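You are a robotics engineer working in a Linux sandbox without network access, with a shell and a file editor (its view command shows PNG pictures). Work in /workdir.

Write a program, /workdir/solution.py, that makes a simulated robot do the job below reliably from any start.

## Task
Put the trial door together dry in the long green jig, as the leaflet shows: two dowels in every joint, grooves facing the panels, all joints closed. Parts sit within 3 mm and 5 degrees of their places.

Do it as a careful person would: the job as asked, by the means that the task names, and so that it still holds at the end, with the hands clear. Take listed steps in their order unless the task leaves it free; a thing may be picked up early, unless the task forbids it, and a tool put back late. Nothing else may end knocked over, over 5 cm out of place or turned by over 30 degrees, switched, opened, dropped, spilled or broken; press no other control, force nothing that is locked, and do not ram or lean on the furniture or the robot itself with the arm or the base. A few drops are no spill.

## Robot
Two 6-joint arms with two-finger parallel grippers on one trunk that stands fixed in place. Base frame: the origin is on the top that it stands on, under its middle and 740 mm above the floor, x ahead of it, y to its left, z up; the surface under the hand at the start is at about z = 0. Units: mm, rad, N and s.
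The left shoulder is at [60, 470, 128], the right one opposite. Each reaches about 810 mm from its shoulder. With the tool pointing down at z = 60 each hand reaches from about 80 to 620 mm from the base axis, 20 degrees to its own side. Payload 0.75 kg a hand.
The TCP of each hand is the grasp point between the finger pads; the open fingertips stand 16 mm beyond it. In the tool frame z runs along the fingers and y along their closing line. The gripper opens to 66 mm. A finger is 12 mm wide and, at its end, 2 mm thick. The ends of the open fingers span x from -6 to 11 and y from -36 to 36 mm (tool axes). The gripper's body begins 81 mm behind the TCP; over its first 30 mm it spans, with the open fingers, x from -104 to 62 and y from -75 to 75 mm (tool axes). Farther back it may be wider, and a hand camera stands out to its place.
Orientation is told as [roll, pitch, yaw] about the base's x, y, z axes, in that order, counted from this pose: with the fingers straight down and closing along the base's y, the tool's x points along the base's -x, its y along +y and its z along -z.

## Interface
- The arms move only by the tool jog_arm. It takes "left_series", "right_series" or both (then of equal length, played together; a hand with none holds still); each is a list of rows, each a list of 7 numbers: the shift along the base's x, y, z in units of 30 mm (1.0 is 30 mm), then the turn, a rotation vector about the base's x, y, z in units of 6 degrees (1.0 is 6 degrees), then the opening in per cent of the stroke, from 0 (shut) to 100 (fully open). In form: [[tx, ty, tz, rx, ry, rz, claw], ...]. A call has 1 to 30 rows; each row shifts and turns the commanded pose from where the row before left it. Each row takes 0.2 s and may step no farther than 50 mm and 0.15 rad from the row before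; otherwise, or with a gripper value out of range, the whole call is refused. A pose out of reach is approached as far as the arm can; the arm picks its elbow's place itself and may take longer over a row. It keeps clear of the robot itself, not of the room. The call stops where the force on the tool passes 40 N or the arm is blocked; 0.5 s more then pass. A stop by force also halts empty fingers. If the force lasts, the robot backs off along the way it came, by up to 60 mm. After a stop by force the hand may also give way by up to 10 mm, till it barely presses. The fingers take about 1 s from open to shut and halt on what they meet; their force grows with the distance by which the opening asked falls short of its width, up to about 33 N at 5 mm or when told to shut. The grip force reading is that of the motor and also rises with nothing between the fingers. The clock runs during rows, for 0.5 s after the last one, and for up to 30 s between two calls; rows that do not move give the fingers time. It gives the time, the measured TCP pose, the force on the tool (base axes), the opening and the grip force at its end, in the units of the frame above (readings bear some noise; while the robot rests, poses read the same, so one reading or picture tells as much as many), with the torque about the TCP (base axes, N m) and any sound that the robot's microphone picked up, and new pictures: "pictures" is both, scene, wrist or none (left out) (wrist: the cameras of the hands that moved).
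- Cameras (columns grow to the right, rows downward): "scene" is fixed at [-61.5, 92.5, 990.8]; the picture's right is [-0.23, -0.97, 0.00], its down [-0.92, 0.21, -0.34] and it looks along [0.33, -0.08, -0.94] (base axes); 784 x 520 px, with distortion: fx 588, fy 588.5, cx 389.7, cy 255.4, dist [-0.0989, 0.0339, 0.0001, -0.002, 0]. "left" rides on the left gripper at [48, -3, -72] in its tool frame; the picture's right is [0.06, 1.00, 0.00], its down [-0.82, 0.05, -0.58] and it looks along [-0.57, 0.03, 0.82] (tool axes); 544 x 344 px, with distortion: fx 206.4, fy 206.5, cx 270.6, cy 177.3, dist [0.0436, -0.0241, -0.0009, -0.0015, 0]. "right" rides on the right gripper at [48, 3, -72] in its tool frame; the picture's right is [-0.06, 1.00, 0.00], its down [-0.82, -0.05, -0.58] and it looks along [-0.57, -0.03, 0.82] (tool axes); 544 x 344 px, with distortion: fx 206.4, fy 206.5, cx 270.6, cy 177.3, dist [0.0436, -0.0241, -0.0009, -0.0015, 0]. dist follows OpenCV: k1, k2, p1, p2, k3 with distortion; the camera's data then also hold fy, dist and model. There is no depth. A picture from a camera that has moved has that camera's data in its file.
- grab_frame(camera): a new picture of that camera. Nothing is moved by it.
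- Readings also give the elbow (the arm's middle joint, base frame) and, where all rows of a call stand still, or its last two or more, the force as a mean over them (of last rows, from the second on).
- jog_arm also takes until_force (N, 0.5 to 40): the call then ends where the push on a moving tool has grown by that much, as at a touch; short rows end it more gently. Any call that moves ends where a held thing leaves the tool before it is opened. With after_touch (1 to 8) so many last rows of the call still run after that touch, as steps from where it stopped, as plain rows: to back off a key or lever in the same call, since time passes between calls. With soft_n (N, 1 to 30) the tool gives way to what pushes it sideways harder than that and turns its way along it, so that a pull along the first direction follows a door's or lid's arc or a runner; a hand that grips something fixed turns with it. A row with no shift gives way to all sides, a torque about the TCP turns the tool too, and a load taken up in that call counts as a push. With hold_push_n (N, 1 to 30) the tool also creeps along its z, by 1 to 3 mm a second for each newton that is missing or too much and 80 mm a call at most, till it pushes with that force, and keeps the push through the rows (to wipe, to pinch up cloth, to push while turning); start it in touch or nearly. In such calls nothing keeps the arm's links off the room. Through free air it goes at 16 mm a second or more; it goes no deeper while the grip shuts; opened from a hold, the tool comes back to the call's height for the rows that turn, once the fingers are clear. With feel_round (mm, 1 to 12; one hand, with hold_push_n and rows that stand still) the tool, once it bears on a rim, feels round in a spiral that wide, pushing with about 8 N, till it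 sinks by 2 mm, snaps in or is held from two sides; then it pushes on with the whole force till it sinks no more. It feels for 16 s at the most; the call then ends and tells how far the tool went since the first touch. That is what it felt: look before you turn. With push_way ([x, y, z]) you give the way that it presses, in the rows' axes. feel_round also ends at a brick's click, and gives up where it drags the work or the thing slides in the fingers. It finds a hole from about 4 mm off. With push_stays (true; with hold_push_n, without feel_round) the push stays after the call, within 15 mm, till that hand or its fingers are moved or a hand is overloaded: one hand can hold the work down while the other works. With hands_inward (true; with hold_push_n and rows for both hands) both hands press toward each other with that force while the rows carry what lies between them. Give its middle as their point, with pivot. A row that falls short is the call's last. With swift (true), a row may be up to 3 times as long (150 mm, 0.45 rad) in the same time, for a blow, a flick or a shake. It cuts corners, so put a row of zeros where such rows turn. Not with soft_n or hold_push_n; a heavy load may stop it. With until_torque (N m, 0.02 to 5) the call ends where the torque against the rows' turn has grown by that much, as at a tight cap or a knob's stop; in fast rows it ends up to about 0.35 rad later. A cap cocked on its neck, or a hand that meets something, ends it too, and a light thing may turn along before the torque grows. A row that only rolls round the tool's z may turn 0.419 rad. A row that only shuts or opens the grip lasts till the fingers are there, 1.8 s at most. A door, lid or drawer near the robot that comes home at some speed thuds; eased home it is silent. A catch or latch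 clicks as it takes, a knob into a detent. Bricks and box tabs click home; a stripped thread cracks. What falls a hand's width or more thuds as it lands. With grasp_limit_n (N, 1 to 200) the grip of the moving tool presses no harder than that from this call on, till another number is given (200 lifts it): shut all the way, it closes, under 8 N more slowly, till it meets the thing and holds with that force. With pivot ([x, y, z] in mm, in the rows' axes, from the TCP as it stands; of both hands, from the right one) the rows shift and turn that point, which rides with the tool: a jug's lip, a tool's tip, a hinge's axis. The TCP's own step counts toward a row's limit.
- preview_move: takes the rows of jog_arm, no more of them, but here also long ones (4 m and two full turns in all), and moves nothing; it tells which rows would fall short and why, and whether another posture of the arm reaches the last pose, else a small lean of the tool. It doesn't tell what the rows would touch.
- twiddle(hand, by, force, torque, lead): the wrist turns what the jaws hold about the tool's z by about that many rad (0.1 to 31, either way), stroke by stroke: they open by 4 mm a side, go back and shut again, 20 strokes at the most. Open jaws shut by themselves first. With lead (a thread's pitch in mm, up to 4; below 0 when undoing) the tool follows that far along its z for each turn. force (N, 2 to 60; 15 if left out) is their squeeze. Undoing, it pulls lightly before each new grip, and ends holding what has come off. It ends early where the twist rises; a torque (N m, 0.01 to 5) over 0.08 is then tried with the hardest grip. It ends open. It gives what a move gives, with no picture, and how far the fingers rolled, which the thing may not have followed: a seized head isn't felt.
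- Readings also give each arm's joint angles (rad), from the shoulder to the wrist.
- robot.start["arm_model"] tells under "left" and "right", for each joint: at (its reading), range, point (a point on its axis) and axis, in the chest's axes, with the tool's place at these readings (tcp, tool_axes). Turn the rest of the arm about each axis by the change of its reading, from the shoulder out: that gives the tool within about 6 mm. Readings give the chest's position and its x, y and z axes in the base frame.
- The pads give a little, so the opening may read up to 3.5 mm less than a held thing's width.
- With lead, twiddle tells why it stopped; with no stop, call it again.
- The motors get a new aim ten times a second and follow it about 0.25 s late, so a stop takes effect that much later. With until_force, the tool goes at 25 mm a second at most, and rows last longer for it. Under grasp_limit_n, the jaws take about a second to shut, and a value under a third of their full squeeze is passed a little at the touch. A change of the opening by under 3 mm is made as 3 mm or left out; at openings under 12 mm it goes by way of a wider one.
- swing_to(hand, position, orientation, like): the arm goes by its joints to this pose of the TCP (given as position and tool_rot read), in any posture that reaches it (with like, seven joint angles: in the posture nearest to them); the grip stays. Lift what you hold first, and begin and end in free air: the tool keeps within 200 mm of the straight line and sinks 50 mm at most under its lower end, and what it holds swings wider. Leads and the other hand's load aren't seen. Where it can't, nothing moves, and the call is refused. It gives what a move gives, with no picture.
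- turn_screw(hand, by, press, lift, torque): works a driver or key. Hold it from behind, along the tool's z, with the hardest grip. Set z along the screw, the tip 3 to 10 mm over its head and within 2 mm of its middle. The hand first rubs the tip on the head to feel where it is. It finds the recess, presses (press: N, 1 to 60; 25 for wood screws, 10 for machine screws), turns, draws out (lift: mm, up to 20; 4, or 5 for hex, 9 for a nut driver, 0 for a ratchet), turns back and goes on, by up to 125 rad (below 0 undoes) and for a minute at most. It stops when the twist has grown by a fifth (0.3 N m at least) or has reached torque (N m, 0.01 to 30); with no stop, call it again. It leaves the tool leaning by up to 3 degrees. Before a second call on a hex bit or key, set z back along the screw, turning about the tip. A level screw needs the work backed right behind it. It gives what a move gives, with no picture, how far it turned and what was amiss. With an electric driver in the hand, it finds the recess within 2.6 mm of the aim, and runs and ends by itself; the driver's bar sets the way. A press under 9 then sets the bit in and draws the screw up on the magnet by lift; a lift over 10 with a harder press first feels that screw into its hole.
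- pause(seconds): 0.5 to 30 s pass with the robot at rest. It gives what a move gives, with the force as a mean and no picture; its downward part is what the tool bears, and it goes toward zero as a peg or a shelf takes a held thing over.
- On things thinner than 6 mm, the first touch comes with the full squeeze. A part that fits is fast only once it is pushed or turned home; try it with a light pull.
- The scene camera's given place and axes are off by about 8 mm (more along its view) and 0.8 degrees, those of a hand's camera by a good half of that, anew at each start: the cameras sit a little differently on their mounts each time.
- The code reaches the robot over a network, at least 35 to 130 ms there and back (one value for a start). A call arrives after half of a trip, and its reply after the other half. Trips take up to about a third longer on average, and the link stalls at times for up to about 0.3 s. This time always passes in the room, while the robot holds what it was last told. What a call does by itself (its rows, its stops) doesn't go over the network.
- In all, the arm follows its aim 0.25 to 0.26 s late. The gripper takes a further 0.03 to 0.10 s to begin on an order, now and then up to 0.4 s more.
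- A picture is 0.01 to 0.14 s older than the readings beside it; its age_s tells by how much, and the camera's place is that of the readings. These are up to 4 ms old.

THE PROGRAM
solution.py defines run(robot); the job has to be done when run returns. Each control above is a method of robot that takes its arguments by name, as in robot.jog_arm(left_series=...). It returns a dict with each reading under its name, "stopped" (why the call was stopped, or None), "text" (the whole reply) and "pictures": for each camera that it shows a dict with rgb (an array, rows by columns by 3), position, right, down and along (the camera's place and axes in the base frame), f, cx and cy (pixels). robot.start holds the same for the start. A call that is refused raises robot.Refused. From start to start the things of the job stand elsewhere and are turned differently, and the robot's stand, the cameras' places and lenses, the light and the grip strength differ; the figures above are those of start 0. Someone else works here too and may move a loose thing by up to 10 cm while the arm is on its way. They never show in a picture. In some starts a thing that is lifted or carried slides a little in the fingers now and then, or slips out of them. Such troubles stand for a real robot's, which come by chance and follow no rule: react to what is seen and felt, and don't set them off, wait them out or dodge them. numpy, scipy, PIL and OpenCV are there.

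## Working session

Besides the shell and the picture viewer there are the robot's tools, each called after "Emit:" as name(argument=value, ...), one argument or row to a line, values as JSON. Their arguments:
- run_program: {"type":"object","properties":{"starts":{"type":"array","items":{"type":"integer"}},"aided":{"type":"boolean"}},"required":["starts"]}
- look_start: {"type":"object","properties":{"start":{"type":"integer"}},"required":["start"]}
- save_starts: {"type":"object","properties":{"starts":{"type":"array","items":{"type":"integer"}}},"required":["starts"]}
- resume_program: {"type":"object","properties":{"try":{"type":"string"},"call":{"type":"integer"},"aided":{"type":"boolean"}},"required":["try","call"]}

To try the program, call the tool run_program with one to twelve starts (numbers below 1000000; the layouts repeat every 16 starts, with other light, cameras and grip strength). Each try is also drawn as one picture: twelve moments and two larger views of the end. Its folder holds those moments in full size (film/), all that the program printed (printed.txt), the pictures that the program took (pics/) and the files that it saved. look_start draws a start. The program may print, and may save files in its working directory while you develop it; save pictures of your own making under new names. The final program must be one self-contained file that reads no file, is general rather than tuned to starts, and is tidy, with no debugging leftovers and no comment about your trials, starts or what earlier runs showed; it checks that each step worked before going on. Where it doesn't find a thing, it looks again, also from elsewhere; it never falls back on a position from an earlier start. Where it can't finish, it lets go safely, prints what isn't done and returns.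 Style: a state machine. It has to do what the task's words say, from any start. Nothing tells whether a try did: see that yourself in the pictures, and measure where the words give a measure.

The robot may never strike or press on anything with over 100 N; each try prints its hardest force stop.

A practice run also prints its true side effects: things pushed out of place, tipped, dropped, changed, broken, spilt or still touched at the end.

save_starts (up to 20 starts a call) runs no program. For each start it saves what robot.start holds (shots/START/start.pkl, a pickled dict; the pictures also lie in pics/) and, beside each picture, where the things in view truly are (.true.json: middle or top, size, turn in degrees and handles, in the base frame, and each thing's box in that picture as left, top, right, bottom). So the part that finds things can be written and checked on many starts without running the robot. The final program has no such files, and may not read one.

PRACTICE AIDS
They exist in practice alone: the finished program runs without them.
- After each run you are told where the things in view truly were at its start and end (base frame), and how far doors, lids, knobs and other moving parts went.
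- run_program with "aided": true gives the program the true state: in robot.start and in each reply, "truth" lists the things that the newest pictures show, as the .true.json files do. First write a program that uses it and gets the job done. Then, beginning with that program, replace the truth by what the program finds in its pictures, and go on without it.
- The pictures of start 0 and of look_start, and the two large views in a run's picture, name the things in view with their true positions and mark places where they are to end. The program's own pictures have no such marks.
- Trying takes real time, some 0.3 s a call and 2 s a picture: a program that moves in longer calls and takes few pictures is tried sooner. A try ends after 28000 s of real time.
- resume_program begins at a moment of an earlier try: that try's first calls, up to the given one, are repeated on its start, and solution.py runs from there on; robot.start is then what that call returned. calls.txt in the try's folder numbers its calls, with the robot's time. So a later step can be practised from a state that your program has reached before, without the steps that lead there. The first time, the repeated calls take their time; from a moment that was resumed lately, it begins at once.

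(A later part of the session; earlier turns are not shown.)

```bash
cd /workdir && sed -n 1,420p src/f_job.py
```

```text
# ----------------------------------------------------------------------------------- the job

HOME = {"left": pose((350, 460, 300), pointing(-45)), "right": pose((340, -540, 300), pointing(60))}
SLIDE_HEIGHT = {STILE: 27.0, MUNTIN: 27.0, PANEL: 36.0}  # at which a part passes over the dowels to its neighbour
APPROACH = 13.0  # the gap up to which a part is carried before it is aimed by sight

# How far a part is likely to shift and turn, in its own axes: in the fingers between two looks, and off its seat.
HELD_PLAY = np.array([0.003, 0.12, 0.2, 0.003, 1e-4, 1e-4])
RACKED_PLAY = (0.2, 0.2, 0.3, 0.005, 0.005, 1e-4)
SEATED_PLAY = {LOWER_RAIL: (0.2, 0.5, 0.05, 1e-4, 1e-4, 3e-4), DOWEL: (0.1, 0.1, 0.5, 0.01, 0.01, 1e-4),
               STILE: (0.15, 0.15, 0.25, 0.005, 0.008, 0.004), MUNTIN: (0.15, 0.15, 0.25, 0.005, 0.008, 0.004),
               PANEL: (0.3, 1, 0.4, 0.003, 0.008, 0.003), UPPER_RAIL: (1.2, 0.6, 0.8, 0.004, 0.008, 0.004)}

# The state that mends it when a state goes wrong, and how often a state is entered for one piece at the most.
REMEDIES = {"take_stock": "survey", "choose": "search", "reach": "search", "grasp": "let_go", "hoist": "carry",
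            "slide": "back_off", "poise": "back_off", "lower": "lift", "push": "lift",
            "press": "revisit", "check": "regrip", "regrip": "let_go", "straighten": "let_go",
            "give_up": "withdraw", "withdraw": "retire", "retire": "report"}
PATIENCE = {"poise": 30, "lower": 30, "lift": 30, "check": 14}

# Where the left hand looks round from, counted from the jig's middle, with heading and tilt.  The right mirrors it.
OUTLOOKS = (((-40, 170, 260), 0, 0), ((60, 290, 290), -90, 0), ((-10, 170, 270), 50, 0), ((-80, 130, 140), 0, 20),
            ((-30, 150, 120), -70, 0), ((0, 170, 200), -90, 30), ((110, 190, 260), -20, 0))


class Piece:
    """A place in the door: what goes there, on which piece it sits and where, and which hand puts it there."""

    def __init__(self, name, shape, hand, support, seat, sideways=0):
        self.name, self.shape, self.hand, self.support, self.seat = name, shape, hand, support, seat
        self.sideways = sideways  # it is slid in from its own +y (1) or -y (-1), so that groove and panel meet
        self.body = self.grip = None
        self.entry = {LOWER_RAIL: JIG_TOP - JIG_FLOOR, PANEL: GROOVE_DEEP, UPPER_RAIL: DOWEL_LONG - UPRIGHT_BORE,
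                      DOWEL: support and support.shape.size[2] - seat[2, 3]}.get(shape, DOWEL_LONG - RAIL_BORE)


def next_aim(misses, spread):
    """The offset from its seat at which a part is likeliest to enter, after it has not at these."""
    offsets = np.mgrid[-16:17, -16:17, -8:9].reshape(3, -1).T * np.divide(spread, 4)
    odds = (1 + norm(offsets / spread, axis=1) ** 2 / 3) ** -2.5
    for miss in misses:
        odds *= 1 - 0.85 * np.exp(-norm(offsets - miss, axis=1) ** 2 / 1.5)
    return offsets[odds.argmax()]


def leaflet(jig, first_side):
    """The pieces in the leaflet's order.  Uprights and panels, whose order is free, begin on the given side."""
    rail = Piece("bottom rail", LOWER_RAIL, "left", jig, pose(JIG_FLOOR * Z))
    groove = RAIL_HIGH - GROOVE_DEEP
    filling = [Piece("right stile", STILE, "left", rail, pose((0, JOINTS[2], RAIL_HIGH))),
               Piece("right panel", PANEL, "right", rail, pose((0, JOINTS[2] / 2, groove))),
               Piece("muntin", MUNTIN, "left", rail, pose((0, JOINTS[1], RAIL_HIGH))),
               Piece("left panel", PANEL, "right", rail, pose((0, JOINTS[0] / 2, groove))),
               Piece("left stile", STILE, "left", rail, pose((0, JOINTS[0], RAIL_HIGH)) @ HALF_TURN)]
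    lower, upper = [], []
    for upright, hand in zip(filling[::-2], ("left", "left", "right")):
        for y in sorted(HOLES, reverse=hand == "right"):
            bore = pose(upright.seat[:3, 3] + y * Y)
            lower.append(Piece("dowel under the " + upright.name, DOWEL, hand, rail, raised(bore, -RAIL_BORE)))
            upper.append(Piece("dowel in the " + upright.name, DOWEL, hand, upright,
                               inv(upright.seat) @ raised(bore, UPRIGHT_LONG - UPRIGHT_BORE)))
    top = Piece("top rail", UPPER_RAIL, "right", rail, pose((RAIL_HIGH + UPRIGHT_LONG) * Z))
    filling = filling[::-SIDE[first_side]]
    for piece in filling[1:]:
        piece.sideways = -SIDE[first_side] * round(piece.seat[1, 1])
    return [rail, *lower, *filling, *upper, top]


class Job:
    """The state machine.  Each state is a method that returns the name of the next one."""

    def __init__(self, robot):
        self.rig = Rig(robot)
        self.world = self.rig.world
        self.state, self.trouble, self.visits = "survey", None, Counter()
        self.todo, self.done, self.misses, self.pictures, self.watched = [], [], [], [], {}
        self.jig = self.rack = self.piece = self.part = self.source = self.hand = None

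    def run(self):
        while self.state:
            self.visits[self.state] += 1
            if self.visits[self.state] > PATIENCE.get(self.state, 7):
                self.state = "give_up"
            if self.state != 'take_stock': save(self, '%s %s t=%.0f' % (self.state, self.piece and self.piece.name, self.rig.reply['time_s']))
            try:
                self.state = getattr(self, self.state)()
            except (Trouble, self.rig.robot.Refused) as trouble:
                log('TROUBLE', self.state, trouble)
                lost = self.holding() and not self.pinched()
                self.state, self.trouble = "let_go" if lost else REMEDIES.get(self.state, self.state), str(trouble)

    # -- looking

    def outlooks(self, hand):
        """The poses to look round from; each time that they are used again they differ."""
        middle, side = self.world.place(self.jig)[:3, 3] * (1, 1, 0), SIDE[hand]
        again = (0, 1, -1)[(self.visits["survey"] + self.visits["search"] - 1) % 3]
        return [pose(middle + np.multiply(place, (1, side, 1)) + 15 * again * X, pointing((heading + 10 * again) * side, tilt))
                for place, heading, tilt in OUTLOOKS]

    def look(self, cameras, seated=()):
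        """Takes pictures, and fits the jig, the rack and these seated bodies to them."""
        pictures = [self.rig.picture(camera) for camera in cameras]
        shares = [agreement(self.world, pictures, body) for body in (self.jig, self.rack)]
        shares += [self.refit(pictures, body) for body in seated]
        log('  look', np.round(shares, 2))
        return pictures

    def refit(self, pictures, body):
        """Fits a seated body, which may have been pushed a little.  Tells the share of its outline that is found."""
        spread, steady = np.divide(SEATED_PLAY[body.shape], 4), body.shape in (LOWER_RAIL, DOWEL)
        if body is not self.part and not steady:
            spread *= (1, 1, 0, 1, 1, 0.3) if body.shape is PANEL else (1, 0, 0, 0.1, 1, 0.1)
        return track(self.world, pictures, body, spread, steady=steady)

    def watch(self, hand, target, other_poses):
        """Puts a hand's camera where it sees a point from the front, out of the other arm's way."""
        world, side = self.world, SIDE[hand]
        space = Space(self.rig, hand, other_poses=[world.tool(OTHER[hand]), *other_poses], opening=66.0)
        last, there = self.watched.get(hand, (np.inf, None))
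        if norm(target - last) < 30 and span(world.tool(hand), there) < 15 and space.room(there) > 10:
            return
        views = product((180, 210, 250, 300, 360), (45, 33, 57, 22, 70, 12), (72, 60, 82, 48), (12, 34))
        for distance, swing, slant, dip in sorted(views, key=lambda v: v[0] + 2 * abs(v[1] - 45) + 2 * abs(v[2] - 72)):
            heading = (swing - 90) * side
            sight, axes = pointing(heading, slant)[:, 2] * distance, pointing(heading, slant - dip)
            T = pose(target - sight - axes @ world.mount[hand].value[:3, 3], axes)
            if space.room(T, 5) > 20 and world.cast(target - sight, sight[None])[0][0] > 1 - 45 / distance:
                log('  watch', hand, distance, swing, slant, dip)
                self.rig.arms[hand].opening, self.watched[hand] = 66.0, (target, T)
                return self.rig.travel(hand, T)
        raise Trouble("there is no place to watch from")

    def make_way(self, hand, poses):
        """Sends the other arm home if it is in the way of these poses."""
        other = OTHER[hand]
        if Space(self.rig, other, floor=0.0, ignore=self.world.bodies, other_poses=poses).room(self.world.tool(other)) < 15:
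            self.rig.travel(other, HOME[other])

    # -- the piece in hand

    def seat(self, piece=None):
        piece = piece or self.piece
        return self.world.place(piece.support.body) @ piece.seat

    def mouth(self):
        """The seat that the part is aimed at: the top rail's goes with the uprights' lean."""
        if self.piece.shape is not UPPER_RAIL:
            return self.seat()
        leans = [apply(self.world.place(p.body) - self.seat(p), UPRIGHT_LONG * Z) for p in self.done if p.shape in UPRIGHTS]
        return pose(np.median(leans, 0) * (1, 1, 0)) @ self.seat()

    def hover(self, gap):
        """The part's pose at a gap from where it first meets the door."""
        side = self.piece.sideways
        if not side:
            return self.seat() @ pose((self.piece.entry + gap) * Z)
        aside = pose((0, side * (gap + 4), SLIDE_HEIGHT[self.piece.shape] + 2))
        return self.seat() @ aside @ turn(-3.5 * DEG * side * X, self.lip())

    def poised(self):
        """The pose from which the shoulder alone lowers the part to where it is likeliest to enter the door."""
        piece, way = self.piece, self.rig.effects(self.hand, self.in_tool())[:, 1]
        gap = np.clip(self.height() - piece.entry, 4, 5.5)
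        sunk = 3.5 if (piece.shape, piece.support.shape) == (DOWEL, LOWER_RAIL) else 0.5
        half = piece.shape.size[1] / 2
        x, y, ends = next_aim(self.misses, (1, 1, half / 250))
        aim = shifted(self.mouth(), np.array([x, y, piece.entry - sunk, 0, 0, ends / half]))
        return shifted(aim, way / way[2] * (gap + sunk))

    def lip(self):
        """The point of the part that first meets the door."""
        return -self.piece.sideways * self.piece.shape.size[1] / 2 * Y

    def in_tool(self, point=(0, 0, 0)):
        return apply(self.part.place.value, point)

    def pinch(self):
        """The point of the part that lies between the fingers."""
        return apply(inv(self.world.place(self.part)) @ self.world.tool(self.hand), FINGERTIP - 4 * Z) * (0, 1, 1)

    def neighbours(self):
        """The seated bodies round the present piece's place, from the bottom up."""
        piece = self.piece
        return [p.body for p in self.done if p is not piece and (p.shape, piece.shape) != (DOWEL, DOWEL)
                and abs((inv(self.seat()) @ self.seat(p))[1, 3]) < (p.shape.size[1] + piece.shape.size[1]) / 2 + 20]

    def miss(self, goal, point=(0, 0, 0)):
        """By how much a point of the part, and its axes, are off a pose, in the jig's axes."""
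        off = difference(self.world.place(self.part) @ pose(point), goal @ pose(point))
        return (off.reshape(2, 3) @ self.world.place(self.jig)[:3, :3]).ravel()

    def height(self):
        return self.miss(self.seat())[2]

    def plumb(self):
        """The part's pose if it stood as high as it does in a door that is plumb."""
        support = self.piece.support
        return raised(self.seat(support) @ self.piece.seat if support.support else self.seat(), self.height())

    def lean(self):
        return self.miss(self.plumb(), self.piece.shape.size[2] * Z)[0]

    def holding(self):
        return self.part is not None and self.part.bearer == self.hand

    def pinched(self):
        return abs(self.rig.width(self.hand) - self.piece.shape.size[0] + 1) < 2.2

    def tool_for(self, place):
        return place @ inv(self.part.place.value)

    def look_at_door(self):
        """Fits the seated part and its neighbours, from both hands."""
        share = self.refit(self.look([OTHER[self.hand], self.hand], self.neighbours()), self.part)
        log('  look door', round(share, 2)); save(self)
        return share

    def look_at_load(self, slack=1.0, alone=False):
        """Fits the held part, which may have slid in the fingers."""
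        if not self.pinched():
            raise Trouble("the part has left the hand")
        pictures = self.look([self.hand]) if alone else self.look([OTHER[self.hand], self.hand], self.neighbours())
        share = track(self.world, pictures, self.part, slack * HELD_PLAY, self.pinch())
        log('  look load', round(share, 2)); save(self)
        if self.piece.shape is UPPER_RAIL: log('  tops', [apply(self.world.place(p.body) - self.seat(p), UPRIGHT_LONG * Z) for p in self.done if p.shape in (STILE, MUNTIN)])

    def nudge(self, goal, point, limits):
        """Moves the part unseen till it should be within limits of a pose."""
        for attempt in range(8):
            if (np.abs(self.miss(goal(), point)) < np.multiply(limits, 1 + 0.06 * attempt)).all():
                return
            self.rig.nudge(self.hand, self.tool_for(goal()), self.in_tool(point), limits)
            log('   nudge', fd(self.miss(goal(), point)))

    def settle(self, goal, point, leeway):
        """Moves the part till it is seen near a pose, which is reckoned anew after each look."""
        _, long, high = self.piece.shape.size
        limits = np.r_[leeway, 1.5, np.minimum((min(3 / long, 2.5 / high), 2.5 / high, 1.1 / long), 0.025)]
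        for attempt in range(5):
            self.nudge(goal, point, limits)
            self.look_at_load()
            log('  align', fd(self.miss(goal(), point)))
            if (np.abs(self.miss(goal(), point)) < limits * (1.2 + 0.15 * attempt)).all():
                return
        if norm(self.miss(goal(), point)[:2]) > 2.5:
            raise Trouble("the part cannot be brought into line")

    def close_on(self, place):
        """Grips the part, taking it to be at this place."""
        rig, world, hand = self.rig, self.world, self.hand
        rig.bring(hand, place @ self.piece.grip, FINGERTIP, (0.8, 0.8, 1))
        rig.jaws(hand, 0.0)
        log('  width', rig.width(hand), rig.reply[hand + '_gripper_force'])
        if not self.pinched():
            raise Trouble("the fingers did not close on the part")
        held, pinch = inv(world.tool(hand)) @ world.place(self.part), self.pinch()
        held = turn(np.cross(held[:3, 0], Y * np.sign(held[1, 0])), apply(held, pinch)) @ held
        held[1, 3] -= apply(held, pinch)[1]
        world.put(self.part, hand, held, (0.3, 0.4, 0.4, 0.01, 0.01, 0.008), pinch)

    def grip_top(self):
        """Closes the fingers on the seated part's top, where it would be if the part stood plumb."""
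        self.attend()
        top, place = self.piece.shape.size[2] * Z, self.plumb()
        axes = self.overhead(self.hand)[:3, :3]
        self.piece.grip = inv(place) @ pose(apply(place, top - 12 * Z), axes) @ pose(-FINGERTIP)
        self.rig.jaws(self.hand, min(self.piece.shape.size[0] + 20 + 2 * abs(self.lean()), 66))
        self.rig.go(self.hand, raised(place @ self.piece.grip, 20), step=10)
        self.close_on(place)

    def choose_grip(self, hand, sources):
        """One of the part's poses, and a pose of the tool in its axes that suits it there and at its seat."""
        shape, side = self.piece.shape, SIDE[hand]
        places = self.hover(APPROACH), raised(self.seat(), 9 * (shape in UPRIGHTS))
        space = Space(self.rig, hand, 5.0, [self.part], [HOME[OTHER[hand]]], shape.size[0] + 16)
        facing = HALF_TURN if self.seat()[0, 0] < 0 else np.eye(4)
        depths = {DOWEL: (11,), LOWER_RAIL: (13,)}.get(shape, (20, 16, 12))
        offsets = [y for y in (0, 5, -5, 15, 30, 40, 46) if abs(y) < max(shape.size[1] / 2 - 12, 1)]
        best, least = (None, None), np.inf
        for depth, offset, tilt in product(depths, offsets, range(0, 63, 3)):
            cost = tilt + abs(offset) - depth
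            grip = facing @ pose((0, offset * side, shape.size[2] - depth), pointing(-90 * side, tilt)) @ pose(-FINGERTIP)
            if cost >= least or (shape.distance(apply(grip, HAND_BALLS[:, :3])) < HAND_BALLS[:, 3] + 3).any():
                continue
            cost += 2 * max(48 - inverse(hand, places[0] @ grip)[2] / DEG, 0)
            later = min(space.room(place @ grip, 7) for place in places)
            for source in sources:
                room = min(later, *(space.room(raised(source @ grip, up), 4) for up in (0, 25, 50)))
                if room > -1 and cost + 4 * max(5 - room, 0) < least:
                    best, least = (source, grip), cost + 4 * max(5 - room, 0)
                    log('  grip', hand, depth, offset, tilt, round(room, 1), round(inverse(hand, places[0] @ grip)[2] / DEG))
        return best

    # -- states

    def survey(self):
        """Finds the jig and the rack, and learns the arms' errors while the hands look round."""
        rig, world = self.rig, self.world
        for hand in SIDE:
            if world.tool(hand)[2, 3] < 280:
                rig.play({hand: [raised(rig.arms[hand].aim, up) for up in (20, 40, 60)]})
            rig.swing(hand, inverse(hand, HOME[hand]))
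        pictures, world.bodies = [rig.picture(camera) for camera in ("scene", *SIDE)], []
        for shape in (JIG, RACK):
            if not find_standing(world, pictures[:self.visits["survey"]], [shape], 1, (10, 30, 3, 0.003, 0.003, 0.05)):
                raise Trouble("the jig or the dowel rack is not seen")
        self.jig, self.rack = fixed = list(world.bodies)
        for body in fixed:
            if world.place(body)[0, 0] < 0:
                world.turn_about(body)
        place, self.rack.shape = world.place(self.jig), FULL_RACK
        world.put(self.rack, self.jig, inv(place) @ world.place(self.rack), (2, 10, 2, 0.003, 0.003, 0.01))
        world.put(self.jig, None, place, (18, 18, 2, 0.003, 0.003, 0.02))
        for outlooks in zip(*map(self.outlooks, SIDE)):
            rig.follow({hand: rig.line(hand, [outlook]) for hand, outlook in zip(SIDE, outlooks)})
            pictures += [rig.picture(hand) for hand in SIDE]
        for views in (pictures[3::2], pictures[4::2]):
            world.see_fingers(views[0])
            score = calibrate(world, [world.mask(view) for view in views], fixed)
            log('calibrated', round(score, 2))
            if score < 0.55:
                raise Trouble("a hand's camera does not find the jig")
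        eye = world.scene.value[:3, 3]
        sights = [unit(T[:3, 3] - eye) for T in (place, world.place(self.jig))]
        world.scene.value = turn(np.cross(*sights), eye) @ world.scene.value
        world.fade(world.scene, 0.0, np.diag(np.square([8, 8, 14, 0.012, 0.012, 0.012])))
        self.pictures = [world.mask(picture) for picture in pictures if picture.told[2, 3] > 300]

        def shift_rack(count):  # the row of dowels also fits a place or two along
            self.rack.place.value = self.rack.place.value @ pose(count * RACK_PITCH * Y)
            return agreement(world, self.pictures[1:], self.rack, need=np.inf), count

        shift = world.best_of(shift_rack, range(-2, 3))
        score = calibrate(world, pictures[:1], fixed)
        log('rack', shift, 'scene', round(score, 2))
        rig.take(rig.reply)
        return "take_stock"

    def take_stock(self):
        """Finds the parts, and tells the rails apart by their bores and the uprights by their grooves."""
        rig, world, pictures = self.rig, self.world, self.pictures
        rails = find_standing(world, pictures, [UPPER_RAIL, LOWER_RAIL], 2)
        uprights = find_standing(world, pictures, [ANY_UPRIGHT], 3)
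        panels = find_standing(world, pictures, [PANEL], 2)
        if len(rails + uprights + panels) < 7:
            raise Trouble("not all parts are seen")
        floor = RAIL_HIGH - GROOVE_DEEP
        bores = [min(shade(world, pictures, rail, [(0, y + d, floor) for d in HOLES], 8 * Y) for y in JOINTS)
                 for rail in rails]
        rails[int(np.argmin(bores))].shape = LOWER_RAIL
        rig.take(rig.reply)
        top = np.mean([apply(world.place(body), UPRIGHT_LONG * Z) for body in uprights], 0)
        for place, heading, tilt in (((0, -45, 50), 60, 0), ((0, 10, 50), -90, 25)):
            rig.travel("left", pose(top + place, pointing(heading, tilt)))
            pictures.append(rig.picture("left"))
            world.observe(pictures[-1], self.jig)
        world.bodies = [body for body in world.bodies if body not in uprights]
        uprights = find_standing(world, pictures, [ANY_UPRIGHT], 3)
        if len(uprights) < 3:
            raise Trouble("not all uprights are seen")
        ends = np.array([[shade(world, pictures, body, [(0, y, UPRIGHT_LONG - z) for z in range(10, 100, 10)], 4.5 * X)
                          for y in (WIDE / 2, -WIDE / 2)] for body in uprights])
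        log('bores', np.round(bores, 2), 'ends', np.round(ends, 2).tolist())
        for body, (ahead, behind) in zip(uprights, ends):
            body.shape = MUNTIN if max(ahead, behind) == ends.max(1).min() else STILE
            if behind < ahead:
                world.turn_about(body)
        rig.take(rig.reply)
        log('jig', fmt(world.place(self.jig)), [world.errors[h][0].value / DEG for h in SIDE])
        log('\n'.join('%s %s' % (b.shape.size, fmt(inv(world.place(self.jig)) @ world.place(b))) for b in world.bodies[1:]))
        self.rack.shape, self.pictures = RACK, []
        for y, *_ in FULL_RACK.pegs:
            world.add(DOWEL, pose((0, y, RACK_FLOOR)), RACKED_PLAY, self.rack)
        jig = Piece("jig", JIG, None, None, np.eye(4))
        jig.body = self.jig
        self.visits, self.todo = Counter(), leaflet(jig, "left" if world.place(self.jig)[1, 3] > 25 else "right")
        return "choose"

    def choose(self):
        """Picks the next piece, a part for it, and the way to grip that part."""
        world = self.world
        if not self.todo:
            return "retire"
        self.piece = piece = self.todo[0]
        self.part, self.hand = piece.body, piece.hand
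        if piece.body:
            return "revisit"
        spare = [b for b in world.bodies if b.shape is piece.shape and b.bearer in (None, self.rack)]
        if not spare:
            return "search"
        self.part = max(spare, key=lambda b: world.place(b)[:3, 1] @ self.seat()[:3, 1] if piece.shape is STILE else
                        world.place(b)[1, 3] * (SIDE[piece.hand] if piece.shape is DOWEL else 1))
        self.source = source = world.place(self.part)
        sources = [source] + [source @ HALF_TURN] * (piece.shape is not STILE)
        for hand in (piece.hand, OTHER[piece.hand]):
            source, piece.grip = self.choose_grip(hand, sources)
            if source is not None:
                if source is not sources[0]:
                    world.turn_about(self.part)
                self.source, self.hand, piece.hand = source, hand, hand
                return "reach"
        raise Trouble("there is no way to grip the part")

    def reach(self):
        """Brings the open hand over the part and looks at it from close by."""
        rig, world, hand, part, grip = self.rig, self.world, self.hand, self.part, self.piece.grip
        self.make_way(hand, [raised(world.place(part) @ grip, up) for up in (0, 60)] + [self.hover(APPROACH) @ grip])
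        rig.arms[hand].opening = part.shape.size[0] + 16
        rig.travel(hand, raised(world.place(part) @ grip, 45))
        play = {DOWEL: (0.01, 0.01, 0.01, 1e-4, 1e-4, 0), PANEL: (0.5, 0.3, 0.3, 0.001, 0.004, 0.004)}
        share = track(world, self.look([hand]), part, play.get(part.shape, (0.3, 0.3, 0.05, 3e-4, 0.001, 0.002)))
        log('  look part', round(share, 2)); save(self)
        if share < 0.55 and part.shape is not DOWEL:
            raise Trouble("the part is not where it was")
        return "grasp"

    def grasp(self):
        self.source = self.world.place(self.part)
```

```bash
cd /workdir && sed -n 420,780p src/f_job.py
```

```text
        self.source = self.world.place(self.part)
        self.close_on(self.source)
        return "hoist"

    def hoist(self):
        """Lifts the part straight out of its holder, and clear of the leaflet."""
        rig, hand = self.rig, self.hand
        start, space = self.world.tool(hand), Space(rig, hand)
        for up in range(55, 200, 15):
            if space.gaps(raised(start, up))[:len(FIXTURES)].min() > 10 or space.room(raised(start, up + 15)) < -100:
                break
        rig.go(hand, raised(start, 36), step=6)
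        rig.go(hand, raised(start, up))
        self.look_at_load(2, alone=True)
        log('  held', up, fd(difference(self.piece.grip @ self.part.place.value, np.eye(4))))
        return "carry"

    def carry(self):
        """Takes the part to the door, and the other hand to where it can watch."""
        poses = [self.tool_for(self.hover(APPROACH)), self.tool_for(self.seat())]
        self.make_way(self.hand, poses)
        self.rig.travel(self.hand, poses[0])
        self.rig.relax(self.hand)
        sight = -70 * SIDE[self.hand] * Y if self.piece.shape is UPPER_RAIL else self.lip() / 2
        self.watch(OTHER[self.hand], apply(self.hover(0), sight), poses)
        self.look_at_load(2)
        log('  held', fd(difference(self.piece.grip @ self.part.place.value, np.eye(4))))
        return "slide" if self.piece.sideways else "poise"

    def slide(self):
        """Slides the part's lower end onto its neighbour; as the hand goes on, the upper end follows."""
        rig, hand, lip = self.rig, self.hand, self.lip()
        lifted, top = pose(SLIDE_HEIGHT[self.piece.shape] * Z), lip + 150 * Z

        def check_lip():
            self.look_at_load(3)
            log('  slid', fd(self.miss(self.seat() @ lifted, lip)), fd(self.miss(self.seat() @ lifted, top))[:2], rig.force(hand))
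            if self.miss(self.seat(), lip)[:3] @ self.seat()[:3, 1] * self.piece.sideways > 2:
                raise Trouble("the panel does not find the groove")

        self.settle(lambda: self.hover(5), lip, (0.9, 1.5))
        path = rig.line(hand, [self.tool_for(self.hover(-9))], step=0.25)
        rig.sweep(hand, path, self.in_tool(lip), (min(2.2 + self.visits["slide"], 5.5), 0), pace=0.5)
        log('  slid blind', fd(self.miss(self.seat() @ lifted, lip)), rig.force(hand))
        check_lip()
        goal = self.seat() @ lifted @ turn(0.6 * X * rotvec(inv(self.seat()) @ self.world.place(self.part)), top)
        rig.sweep(hand, rig.line(hand, [self.tool_for(goal @ pose(unit(lip)))], step=0.7), self.in_tool(top), (1, 0))
        check_lip()
        if self.piece.shape is not PANEL:
            return "poise"
        path = rig.line(hand, [self.tool_for(raised(self.seat(), GROOVE_DEEP + 5))], step=1.5)
        rig.sweep(hand, path, self.in_tool())
        return "poise"

    def poise(self):
        """Aims the part at its seat."""
        leeways = {LOWER_RAIL: (0.8, 0.8), UPPER_RAIL: (0.4, 0.6), PANEL: (0.9, 2.0), DOWEL: (0.4, 0.4)}
        self.settle(self.poised, 0 * Z, leeways.get(self.piece.shape, (0.5, 0.5)))
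        return "lower"

    def lower(self):
        """Lowers the part onto the door, and bears on it and rocks it there to make it enter."""
        rig, hand, piece = self.rig, self.hand, self.piece
        rig.sweep(hand, rig.sink(hand, self.in_tool(), self.height() - piece.entry + 3), self.in_tool())
        log('  lower', fd(self.miss(self.seat())), rig.force(hand))
        self.misses.append(self.miss(self.mouth())[[0, 1, 5]] * (1, 1, piece.shape.size[1] / 2))
        for sway, force in (((), 6), ((1.2, 1.2, DEG * (piece.shape is UPPER_RAIL)), 4.5)):
            rig.sweep(hand, rig.sink(hand, self.in_tool(), 0.5), self.in_tool(), sway, force)
            log('  lower', sway, fd(self.miss(self.seat())), rig.force(hand))
            if self.height() < piece.entry - 1.8:
                return "push"
        raise Trouble("the part does not enter")

    def push(self):
        """Pushes the part on till it sits or its dowels bite, and sees that it has not just slid in the fingers."""
        rig, hand, shape = self.rig, self.hand, self.piece.shape
        if shape in (DOWEL, UPPER_RAIL):
            rig.sweep(hand, rig.sink(hand, FINGERTIP, 0.5), FINGERTIP, () if shape is DOWEL else (0, 2, DEG), 8)
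        for _ in range({DOWEL: 0, UPPER_RAIL: 0, LOWER_RAIL: 4}.get(shape, 1)):
            before = self.height()
            if before < 2:
                break
            path = rig.line(hand, [self.tool_for(raised(self.seat(), max(before - 4, 0)))], step=1)
            rig.sweep(hand, path, FINGERTIP, (0, 1 if shape is PANEL else 2), 3 if shape is PANEL else 7)
            log('  pushed', fd(self.miss(self.seat())), fd(self.miss(self.seat(), self.pinch()))[:2], rig.force(hand))
            if self.height() > before - 1:
                break
        rig.relax(hand)
        if shape is not DOWEL:
            self.look_at_load(3)
            log('  seen', fd(self.miss(self.seat())))
            if not -3 < self.height() < self.piece.entry - 1:
                raise Trouble("the part does not enter")
        if shape in (*UPRIGHTS, UPPER_RAIL):
            goal = pose(self.miss(self.seat())[:3] * (0, shape is UPPER_RAIL, 1)) @ self.seat()
            self.nudge(lambda: goal, self.pinch(), (1, 1, 3, 0.05, 0.05, 0.05))
        return "release"

    def release(self):
        rig, hand, piece = self.rig, self.hand, self.piece
        self.lodge(self.height())
        rig.jaws(hand, piece.shape.size[0] + 14)
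        rig.go(hand, raised(self.world.tool(hand), 20 if piece.shape is DOWEL else 34), step=10)
        return "press" if (piece.shape, piece.support.shape) == (DOWEL, LOWER_RAIL) else "check"

    def press(self):
        """Presses the part home: the top rail with both palms, any other part with the fingertips."""
        touches = self.straddle() if self.piece.shape is UPPER_RAIL else [self.touch()]
        peek(self)
        try:
            self.bear_on(touches)
        finally:
            self.lift_off(touches)
        self.lodge(0)
        return "check"

    def lodge(self, height):
        """Takes the part to stand in the door at about this height over its seat."""
        piece = self.piece
        spread = SEATED_PLAY[piece.shape] + np.array([0, 0, 2, 0.005, 0.003, 0]) * (piece.shape is not DOWEL)
        self.world.put(self.part, piece.support.body, raised(piece.seat, max(height, 0)), spread)
        piece.body = self.part

    def overhead(self, hand):
        """The steepest pose in which a hand has its fingertips just over the seated part."""
        top = apply(raised(self.seat(), self.height() + 4), self.piece.shape.size[2] * Z)
        poses = [pose(top, pointing(-90 * SIDE[hand], tilt)) @ pose(-FINGERTIP) for tilt in range(0, 60, 3)]
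        return next((T for T in poses if inverse(hand, T)[2] > 50 * DEG), poses[-1])

    def astride(self, hand, away=0.0):
        """The pose in which a hand's palm lies on an end of the top rail, or is so far away from that end."""
        side, axes = SIDE[hand], self.seat()[:3, :3]
        top = apply(self.world.place(self.part), (0, (RAIL_LONG / 2 + away) * side, RAIL_HIGH + away / 8))
        return pose(top, axes @ pointing(-90 * side, 3 + away / 3)) @ pose(-PALM)

    def flank(self):
        """Brings a hand before each end of the top rail."""
        for hand in (self.hand, OTHER[self.hand]):
            if span(self.world.tool(hand), self.astride(hand, 85)) > 20:
                self.rig.arms[hand].opening = 66.0
                self.rig.travel(hand, self.astride(hand, 85))

    def attend(self):
        """Brings the hand that reaches it most steeply over the seated part, and has the other watch."""
        rig, shape = self.rig, self.piece.shape
        goals = {hand: self.overhead(hand) for hand in ([self.hand] if shape is DOWEL else SIDE)}
        self.hand = hand = min(goals, key=lambda hand: np.arccos(-goals[hand][2, 2]) + 10 * DEG * (hand != self.hand))
        if span(self.world.tool(hand), goals[hand]) > 45:
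            poses = [raised(goals[hand], up) for up in (20, -25)]
            self.make_way(hand, poses)
            rig.arms[hand].opening = shape.size[0] + 20
            rig.travel(hand, poses[0])
            self.watch(OTHER[hand], apply(self.plumb(), shape.size[2] / 2 * Z), poses)
            self.look_at_door()

    def touch(self):
        """Sets the fingertips on the part; they stand apart where the door would rock away."""
        self.attend()
        rig, world, hand, piece = self.rig, self.world, self.hand, self.piece
        dowel, spot, axes = piece.shape is DOWEL, piece.shape.size[2] * Z, self.overhead(hand)[:3, :3]
        top = apply(raised(self.seat(), self.height()) if dowel else world.place(self.part), spot)
        opening, edge = (7.0, 5.0) if not dowel else (0.0, 3.5) if piece.support.shape is LOWER_RAIL else (1.5, 4.2)
        tip = FINGERTIP + X * min(-30 * axes[2, 0], edge)
        rig.jaws(hand, opening)
        way = rig.effects(hand, tip)[:3, 1]
        rig.bring(hand, pose(top + 4 * way / way[2], axes) @ pose(-tip), tip, (0.6, 0.8 if dowel else 1.5, 1.5))
        rig.follow({hand: rig.sink(hand, tip, (apply(world.tool(hand), tip) - top)[2])})
        log('  touch', hand, round(tip[0], 1), rig.width(hand), apply(world.tool(hand), tip) - top)
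        return Touch(rig, hand, tip, apply(self.seat(), spot)[2], self.miss(self.seat(), spot)[:2] * (not dowel))

    def straddle(self):
        """Lays both palms on the top rail.  The fingers flank the stiles, which keeps the open joints from buckling."""
        rig, world = self.rig, self.world
        rig.follow({hand: rig.line(hand, [raised(self.astride(hand, away), 7) for away in (30, 0)], 10) for hand in SIDE})
        for hand in SIDE:
            rig.jaws(hand, THICK + 1)
        peek(self)
        rig.follow({hand: rig.line(hand, [self.astride(hand)], 2) for hand in SIDE})
        log('  touch', 'both', *[(apply(world.tool(h) - self.astride(h), PALM), rig.force(h)) for h in SIDE])
        home = self.seat() @ inv(world.place(self.part))
        return [Palm(rig, hand, home @ self.astride(hand)) for hand in SIDE]

    def bear_on(self, touches):
        """Presses harder and harder, swaying so that no dowel jams, till the part sinks no more near its seat."""
        shape, force, hardest = self.piece.shape, 10, min(22 + 3 * self.visits["press"], 30)
        sway = (0.8, 1.1) if shape is DOWEL else (0, 1.6)
        enough, rounds, creep = (25, 30, 0.2) if shape is UPPER_RAIL else (16, 16, 0.4)
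        heights = np.array([touch.off()[2] for touch in touches])
        for _ in range(rounds):
            before, eased = heights, 3 * np.clip(heights.max() - heights - 2.5, 0, 2)
            try:
                self.rig.drive({touch.hand: touch.stroke(sway, force - less) for touch, less in zip(touches, eased)})
            except Trouble:
                hardest = force - 3
            heights = np.array([touch.off()[2] for touch in touches])
            log('  press', force, np.round(sway, 2), *[(t.hand[0] + ' %s %s') % (t.off(), self.rig.force(t.hand).round()) for t in touches]); peek(self)
            if heights.min() < -3.5 or (heights - before).max() > 4:
                raise Trouble("the fingers have come off the part")
            low, sunk = heights.max() < 3.2, (before - heights).max()
            if low and sunk < creep and force >= min(enough, hardest):
                return
            if force < enough if low else sunk < 4:
                force += 4 if force < 18 else 3
            force = min(force, hardest)
        raise Trouble("the part does not go home")

    def lift_off(self, touches):
        """Eases the press and takes the fingertips off the part without dragging or pulling it."""
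        rig, height = self.rig, np.mean([touch.off()[2] for touch in touches])
        if -3.5 < height < self.height() + 4:
            rig.drive({touch.hand: touch.stroke((), 5) for touch in touches})
            self.lodge(height - 1)
        for touch in touches:
            rig.relax(touch.hand)
            log('  left at', touch.off(), rig.width(touch.hand))
            if touch.tip is PALM:
                rig.jaws(touch.hand, 66.0)
            elif rig.width(touch.hand) > rig.arms[touch.hand].opening + 1:
                rig.jaws(touch.hand, self.piece.shape.size[0] + 4)
        rig.follow({touch.hand: rig.sink(touch.hand, touch.tip, -8) for touch in touches})
        for touch in touches:
            clear = raised(self.world.tool(touch.hand), 12 + max(self.height() - height, 0))
            rig.go(touch.hand, self.astride(touch.hand, 85) if touch.tip is PALM else clear, step=8)

    def revisit(self):
        """Brings both hands back to a piece that is already in the door."""
        if self.piece.shape is not UPPER_RAIL:
            self.attend()
        return "check"

    def check(self):
        """Measures how the part sits, and ticks the piece off if it is home and plumb."""
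        piece, shape = self.piece, self.piece.shape
        in_rail = (shape, piece.support.shape) == (DOWEL, LOWER_RAIL)
        if shape is UPPER_RAIL:
            self.flank()
        share = 1 if in_rail else self.look_at_door()
        off = self.miss(self.seat(), shape.size[2] * Z)
        log('  RESULT', piece.name, fd(off), round(share, 2), round(self.lean(), 1))
        if (share < 0.4 and shape is not DOWEL) or off[2] < -3.5:
            raise Trouble("the part is not seen in its place")
        if abs(self.lean()) > 8:
            self.trouble = "the door has tipped in the jig"
            return "straighten"
        if off[2] + abs(off[3]) * shape.size[1] / 2 > (3 if shape is PANEL else 1.8):
            self.trouble = "the part is not home"
            if shape in (LOWER_RAIL, PANEL) or (in_rail and abs(off[2] - 10.3) < 1.3):
                raise Trouble(self.trouble)
            return "press"
        if shape in (*UPRIGHTS, UPPER_RAIL) and max(abs(off[:2])) > 1.5 + 0.5 * self.visits["press"]:
            self.trouble = "the part leans"
            return "press"
        self.done.append(self.todo.pop(0))
        self.visits, self.misses = Counter(), []
        rail = self.done[0]
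        rail.seat[1, 3] = rail.body.place.value[1, 3]
        for seated in self.done:
            self.world.put(seated.body, seated.support.body, seated.seat.copy(), SEATED_PLAY[seated.shape])
        return "choose"

    def straighten(self):
        """Rights a door that has tipped in the jig, by shutting the fingers where its top belongs."""
        self.grip_top()
        return "release"

    # -- states that mend

    def lift(self):
        """Lifts the part just off the door, to be aimed anew."""
        self.rig.relax(self.hand)
        self.rig.go(self.hand, raised(self.world.tool(self.hand), self.piece.entry + 6 - self.height()), step=3)
        self.look_at_load(3)
        return "back_off" if self.visits["lift"] % 8 == 0 else "poise"

    def back_off(self):
        """Takes the part off the door the way it came."""
        tool, goal = self.world.tool(self.hand), self.tool_for(self.hover(APPROACH))
        self.rig.go(self.hand, raised(tool, goal[2, 3] - tool[2, 3]), goal, step=4)
        return "carry"

    def regrip(self):
        """Takes hold again of a part that sits amiss."""
        self.grip_top()
        return "lift"

    def let_go(self):
        """Opens the hand and draws it back."""
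        rig, world, hand, piece = self.rig, self.world, self.hand, self.piece
        if piece.body and self.holding():
            return "release"
        rig.jaws(hand, piece.shape.size[0] + 20)
        rig.go(hand, raised(world.tool(hand), 90 if piece.body and piece.shape is UPPER_RAIL else 45), step=10)
        return "revisit" if piece.body else "search"

    def search(self):
        """Looks for the part anew, from more and more places; a dowel is found by its rack."""
        rig, world, shape, pictures, found = self.rig, self.world, self.piece.shape, [], []
        hole = (inv(world.place(self.rack)) @ self.source)[:3, 3]
        if self.part in world.bodies:
            world.bodies.remove(self.part)
        self.part = self.piece.body = None
        for outlooks in ((0, 1), (2, 6)):
            for hand in SIDE:
                for T in [self.outlooks(hand)[k] for k in outlooks] + [HOME[hand]]:
                    if Space(rig, hand, opening=66.0).room(T) > 20:
                        rig.arms[hand].opening = 66.0
                        rig.travel(hand, T)
                        pictures.append(rig.picture(hand))
            pictures.append(rig.picture("scene"))
            if shape is not DOWEL:
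                found = find_standing(world, pictures, [shape])
            elif track(world, pictures, self.rack, (0.5, 0.2, 0.1, 1e-4, 1e-4, 0.002)) > 0.5:
                found = [world.add(DOWEL, pose(hole), RACKED_PLAY, self.rack)]
            rig.take(rig.reply)
            if found:
                if shape is STILE and world.place(found[0])[:3, 1] @ self.source[:3, 1] < 0:
                    world.turn_about(found[0])
                return "choose"
        raise Trouble("the part cannot be found")

    # -- states that end

    def give_up(self):
        """Takes a part that is still in the hand back to where it came from."""
        rig, hand = self.rig, self.hand
        if self.holding() and not self.piece.body:
            goal = self.tool_for(self.source)
            rig.go(hand, raised(self.world.tool(hand), 20), step=5)
            self.make_way(hand, [goal, raised(goal, 60)])
            rig.travel(hand, raised(goal, 50))
            rig.bring(hand, raised(goal, 36), self.in_tool(), (0.6, 0.6, 2))
            rig.go(hand, raised(goal, 1), step=3)
        return "withdraw"

    def withdraw(self):
        if self.holding():
            self.world.put(self.part, None, self.world.place(self.part), UNSURE)
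            self.rig.jaws(self.hand, self.part.shape.size[0] + 16)
            self.rig.go(self.hand, raised(self.world.tool(self.hand), 45), step=10)
        return "retire"

    def retire(self):
        for hand in SIDE:
            self.rig.travel(hand, HOME[hand])
        return "report"

    def report(self):
        if self.done and not self.todo:
            print("The door is together.")
        else:
            print("Not done:", ", ".join(piece.name for piece in self.todo) or "the whole door", f"({self.trouble})")


def run(robot):
    Job(robot).run()
```

```bash
cd /workdir && cat src/e_motion.py
```

```text
# ------------------------------------------------------------------------------------ motion

class Trouble(Exception):
    """A step did not go as it should."""


# What stands fixed round the station, as poses and half sizes: the camera's post, the walls on the left
# and behind the bench, and the two leaflets as far forward as they may lean.
FIXTURES = [(pose((0, 0, 400)), (25, 25, 400)), (pose((300, 700, 400)), (900, 90, 900)),
            (pose((760, 0, 400)), (90, 1200, 900))]
FIXTURES += [(pose((465, y, 0), rot(Y * 31 * DEG)) @ pose((50, 0, 150)), (50, 290, 150)) for y in (40, -780)]
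ROW_UNITS = np.repeat([30, 6 * DEG], 3)
LEVERS = np.array([450, 450, 350, 220, 220, 180])  # about how far the hand goes as each joint turns


def joint_line(start, end, step):
    return list(np.linspace(start, end, int(norm((end - start) * LEVERS) / step) + 2)[1:])


class Space:
    """The room that an arm and its load have among the things and beside the other arm."""

    def __init__(self, rig, hand, floor=36.0, ignore=(), other_poses=(), opening=None):
        world, other = rig.world, OTHER[hand]
        self.hand, self.floor, self.opening = hand, floor, opening or max(rig.width(hand), rig.arms[hand].opening)
        boxes = FIXTURES + [(world.place(b) @ pose(b.shape.limits.mean(0)), b.shape.size / 2)
                            for b in world.bodies if b.bearer != hand and b not in ignore]
        self.frames, self.halves = inv([T for T, _ in boxes]), np.array([half for _, half in boxes])
        self.other = np.vstack([arm_balls(other, inverse(other, T), rig.width(other))
                                for T in other_poses or [world.tool(other)]])
        self.load = np.zeros((0, 4))
        for body in world.bodies:
            if body.bearer == hand:
                radius, (low, high) = body.shape.size[0] / 2, body.shape.limits
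                grid = [np.linspace(a + radius, b - radius, 1 + int((b - a) / 18)) for a, b in zip(low, high)]
                centres = apply(body.place.value, np.stack(np.meshgrid(*grid), -1).reshape(-1, 3))
                self.load = np.c_[centres, np.full(len(centres), radius)]

    def gaps(self, T, spare=0.0):
        """The arm's gap to each obstacle at a pose of the tool; the last is far below zero if it is out of reach."""
        q = inverse(self.hand, T)
        balls = np.vstack([arm_balls(self.hand, q, self.opening), np.c_[apply(T, self.load[:, :3]), self.load[:, 3]]])
        centres, radii = balls[:, :3], balls[:, 3]
        local = centres @ self.frames[:, :3, :3].transpose(0, 2, 1) + self.frames[:, None, :3, 3]
        things = box_distance(local, self.halves[:, None])
        arm = (cdist(centres, self.other[:, :3]) - self.other[:, 3]).min(1) - 10
        gaps = (np.vstack([things, arm, centres[:, 2] - self.floor]) - radii).min(1)
        return np.append(gaps, 1000 if comfortable(self.hand, q, spare) else -1000)

    def room(self, T, spare=0.0):
        return self.gaps(T, spare).min()

    def route(self, start, goal, margin=18.0):
        """Waypoints of a short way that keeps a margin, which may shrink toward what is near the way's ends."""
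        random, ends = np.random.default_rng(0), [(T, self.gaps(T)) for T in (start, goal)]

        def free(q):
            T, wanted = forward(self.hand, q)[0], margin
            for end, gaps in ends:
                way = span(T, end)
                wanted = np.minimum(wanted, np.r_[gaps[:-1] - 2 + 0.08 * way, gaps[-1] if way < 50 else margin])
            return np.allclose(inverse(self.hand, T), q) and (self.gaps(T) >= wanted).all()

        def grow(tree, aim):
            branch = min(tree, key=lambda path: norm((path[-1] - aim) * LEVERS))
            steps = list(takewhile(free, joint_line(branch[-1], aim, 12)))
            tree += [branch + steps[:count] for count in (len(steps) // 2, len(steps)) if count]
            return branch + steps

        roots = np.array([inverse(self.hand, T) for T in (start, goal)])
        trees, aim, paths = [[[root]] for root in roots], roots[1], [None, None]
        for attempt in range(1500):
            first = attempt % 2
            paths[first] = grow(trees[first], aim)
            paths[1 - first] = grow(trees[1 - first], paths[first][-1])
            if np.allclose(paths[0][-1], paths[1][-1]):
                break
            share = np.clip(random.uniform(-0.5, 1.5), 0, 1)
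            aim = (1 - share, share) @ roots + random.normal(0, random.choice((25, 60, 150)), 6) / LEVERS
        else:
            raise Trouble("there is no free way")
        way = paths[0] + paths[1][-2::-1]
        for _ in range(80 * bool(attempt)):
            a, b = sorted(random.choice(len(way), 2, replace=False))
            shortcut = joint_line(way[a], way[b], 12)
            if len(shortcut) < b - a and all(map(free, random.permutation(shortcut))):
                way[a + 1:b + 1] = shortcut
        return [forward(self.hand, q)[0] for q in way[:0:-2][::-1]]


class Arm:
    """The commanded state of an arm, and the dead band that friction gives each of its joints."""

    # The middle and the half width of the bands, and what each mm of lever of the hand's weight adds to them.
    MIDDLE = DEG * np.array([(0, 0.21, -0.04, 0.03, -0.07, 0), (0, -0.00344, -0.00084, -0.0054, -0.0031, 0)])
    HALF = DEG * np.array([(0.125, 0.16, 0.22, 0.155, 0.225, 0.12), (0, 0.0021, 0.00085, 0.0004, 0.0005, 0)])
    SCATTER = np.repeat([0.38, 0.13 * DEG], 3)  # of the pose that a call ends at
    GIVE = DEG / np.array([3000, 4000, 7000, 1800, 2800, 1000])  # of each joint, for a torque of 1 N mm

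    def __init__(self, hand, reply):
        self.hand, self.aim, self.opening = hand, read_pose(reply, hand), 66.0

    def lead(self, q, ways):
        """By how much the command has to lead joints that move these ways, or that are to stay put."""
        lever = -effects(self.hand, q, -100 * Z)[2]
        return self.MIDDLE[0] + self.MIDDLE[1] * lever + np.sign(ways) * (self.HALF[0] + self.HALF[1] * abs(lever))

    def commands(self, q, postures, strain=0.0):
        """Commanded poses that take the joints through postures and ease them to rest; a strain makes them push."""
        aims, ways = [self.aim], np.zeros(6)
        for count, posture in enumerate(postures, 1):
            change = posture - q
            moves = np.abs(change) > np.where(change * ways > 0, 0.0, 0.02 * DEG)
            q, ways = q + change * moves, np.where(moves, change, ways)
            command = q + self.lead(q, ways) + strain * min(count / 3, 1)
            aims += straight(aims[-1], forward(self.hand, command)[0], 31)
        almost = shifted(aims[-1], 0.07 * difference(aims[-2], aims[-1]))
        return [*aims[1:-1], almost, aims[-1], aims[-1], aims[-1]]

    def rows(self, aims):
        rows = []
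        for aim in aims:
            step = np.round(difference(aim, self.aim) / ROW_UNITS, 3)
            rows.append([*map(float, step), float(np.clip(self.opening / 0.66, 0, 100))])
            self.aim = shifted(self.aim, step * ROW_UNITS)
        return rows


class Rig:
    """The robot, moved in true poses: its errors, as far as the world knows them, are allowed for."""

    def __init__(self, robot):
        self.robot, self.reply = robot, robot.start
        self.arms = {h: Arm(h, self.reply) for h in SIDE}
        told = {name: Picture(name, data, self.reply).told for name, data in self.reply["pictures"].items()}
        self.world = World(told["scene"], {h: inv(read_pose(self.reply, h)) @ told[h] for h in SIDE},
                           {h: read_posture(self.reply, h) for h in SIDE})

    def take(self, reply):
        self.reply = reply
        for hand in SIDE:
            self.world.moved(hand, read_posture(reply, hand))

    def width(self, hand):
        return self.reply[hand + "_grip_width"]

    def force(self, hand):
        return np.array(self.reply.get(hand + "_mean force", self.reply[hand + "_ft_force"]))

    def picture(self, camera):
        data = self.robot.grab_frame(camera=camera)["pictures"][camera]
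        return self.world.mask(Picture(camera, data, self.reply))

    def play(self, aims, **options):
        """Sends commanded poses, one for each row.  Tells whether the call was cut short."""
        count = max(map(len, aims.values()))
        for first in range(0, count, 30):
            series = {h + "_series": self.arms[h].rows((a + a[-1:] * count)[first:min(first + 30, count)])
                      for h, a in aims.items()}
            self.take(self.robot.jog_arm(**series, **options))
            if self.reply["stopped"] or "out of reach" in self.reply["text"]:
                for hand in aims:
                    self.arms[hand].aim = read_pose(self.reply, hand)
                return True
        return False

    def swing(self, hand, command):
        """Gives the joints a command outright, which leaves the commanded pose exactly known."""
        aim = forward(hand, command)[0]
        angles = Rotation.from_matrix(aim[:3, :3] @ TOOL_DOWN).as_euler("xyz")
        self.take(self.robot.swing_to(hand=hand, position=aim[:3, 3].tolist(), orientation=angles.tolist(),
                                      like=np.insert(command, 2, 0).tolist()))
        self.arms[hand].aim = aim

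    def relax(self, hand):
        """Lets an arm stay where it is without pushing."""
        q = self.world.q[hand]
        try:
            self.swing(hand, q + self.arms[hand].lead(q, 0))
        except self.robot.Refused:
            log('  RELAX REFUSED')
            self.play({hand: self.arms[hand].commands(q, [q])})

    def drive(self, aims):
        if self.play(aims):
            for hand in aims:
                self.relax(hand)
            raise Trouble("a move was cut short")

    def follow(self, paths):
        """Takes one arm or both through lists of joint readings."""
        self.drive({hand: self.arms[hand].commands(self.world.q[hand], path) for hand, path in paths.items()})

    def line(self, hand, waypoints, step=24.0):
        """Joint readings along straight lines through true poses."""
        poses = [self.world.tool(hand)]
        for goal in waypoints:
            poses += straight(poses[-1], goal, step)
        return np.array([inverse(hand, T) - self.world.joint_error(hand) for T in poses[1:]])

    def go(self, hand, *waypoints, step=24.0):
        self.follow({hand: self.line(hand, waypoints, step)})

    def travel(self, hand, goal):
        """Goes to a pose by a way that is clear of everything known."""
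        self.go(hand, *Space(self, hand).route(self.world.tool(hand), goal))

    def effects(self, hand, point):
        return effects(hand, self.world.q[hand] + self.world.joint_error(hand), point)

    def nudge(self, hand, goal, point, limits):
        """A fine move by only those joints that are worth their scatter, judged at a point of the tool."""
        wanted = np.r_[difference(goal @ pose(point), self.world.tool(hand) @ pose(point)) / limits, np.zeros(6)]
        gains = np.r_[self.effects(hand, point) / np.reshape(limits, (6, 1)), np.eye(6) / (6 * DEG)]
        scatter = np.minimum(norm(inv(self.effects(hand, 0 * Z)) * Arm.SCATTER, axis=1), 0.2 * DEG)
        choices = []
        for used in list(product((0, 1), repeat=6))[1:]:
            change = np.linalg.lstsq(gains * used, wanted, rcond=1e-9)[0] * used
            left = np.abs(gains @ change - wanted)
            choices.append((norm(np.maximum(left, 8 * left - 4))**2 + norm(gains * used * scatter)**2, change))
        q, change = self.world.q[hand], min(choices, key=lambda choice: choice[0])[1]
        self.follow({hand: joint_line(q, q + change, 8)})

    def bring(self, hand, goal, point, leeway):
        """Moves an empty hand straight to a pose, till a point of it is within so much of its place."""
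        self.go(hand, goal, step=7)
        for _ in range(5):
            if (np.abs(apply(goal, point) - apply(self.world.tool(hand), point)) < leeway).all():
                return
            self.nudge(hand, goal, point, (*leeway, 0.025, 0.025, 0.025))

    def sink(self, hand, point, depth):
        """Joint readings that lower a point of the tool by the shoulder alone, so that it cannot stray."""
        q = self.world.q[hand]
        return joint_line(q, q - np.eye(6)[1] * depth / self.effects(hand, point)[2, 1], 3)

    def steer(self, hand, point, shift):
        """Joint readings that shift a point of the tool a little by the shoulder and the wrist, which rub least."""
        joints = np.eye(6)[:, [1, 3, 4, 5]]
        return self.world.q[hand] + joints @ np.linalg.solve(self.effects(hand, point)[[0, 1, 2, 5]] @ joints, [*shift, 0])

    def stroke(self, hand, path, point, sway=(), force=0.0, pace=1.0):
        """Commands to follow a path in touch and bear down.

        Meanwhile a point of the tool sways along x and y, and about z and y, by as many of these as are given.
        """
        gains, sway = self.effects(hand, point), np.pad(sway, (0, 4 - len(sway)))
        moves = np.vstack([np.pad(inv(gains[[0, 1, 5], 3:]).T, ((0, 0), (3, 0))), inv(gains)[:, 4]])
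        path = [*path] + [path[-1]] * (26 - len(path) if sway.any() else 3 * bool(force))
        k = np.arange(1, len(path) + 1)[:, None]
        figure = np.sin(pace * k * (1.1, 0.75, 0.55, 1.1)) * np.minimum(np.minimum(k, k[::-1] - 1) / 6, 1) * sway
        return self.arms[hand].commands(self.world.q[hand], path + figure @ moves, -gains[2] * Arm.GIVE * force)

    def sweep(self, hand, *stroke, **how):
        self.drive({hand: self.stroke(hand, *stroke, **how)})

    def jaws(self, hand, opening):
        self.arms[hand].opening = opening
        self.play({hand: [self.arms[hand].aim] * 3})


class Touch:
    """A hand's fingertips on a point of a seated part, which belongs at a level and leans by so much."""

    def __init__(self, rig, hand, tip, level, lean):
        self.rig, self.hand, self.tip, self.lean = rig, hand, tip, lean
        self.drift = np.array([level / 250, 0])  # by which a hand strays as it presses
        self.aim = np.append(apply(rig.world.tool(hand), tip)[:2] - lean, level)

    def off(self):
        return apply(self.rig.world.tool(self.hand), self.tip) - self.aim

    def stroke(self, sway, force):
        """Commands for a round of pressing, which also steers the door toward plumb."""
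        off = self.off()[:2]
        self.drift = np.clip(self.drift + 0.2 * (off - self.lean), -2, 2) * any(sway)
        self.lean = self.lean - np.clip(0.6 * self.lean, -1.5, 1.5)
        shift = np.append(-np.clip(0.6 * off, -1.5, 1.5) - self.drift, -0.5)
        return self.rig.stroke(self.hand, [self.rig.steer(self.hand, self.tip, shift)], self.tip, sway, force)


class Palm(Touch):
    """A hand's palm on a seated part, with the pose that the hand has when the part is home."""

    def __init__(self, rig, hand, home):
        self.rig, self.hand, self.tip, self.home = rig, hand, PALM, home
        self.drift, self.aim = np.zeros(2), apply(home, PALM)

    def stroke(self, sway, force):
        off = self.off()
        self.drift = np.clip(self.drift + 0.3 * off[:2], -2, 2)
        goal = pose([*-self.drift, off[2] - 0.5]) @ self.home
        return self.rig.stroke(self.hand, self.rig.line(self.hand, [goal]), PALM, sway, force)
```

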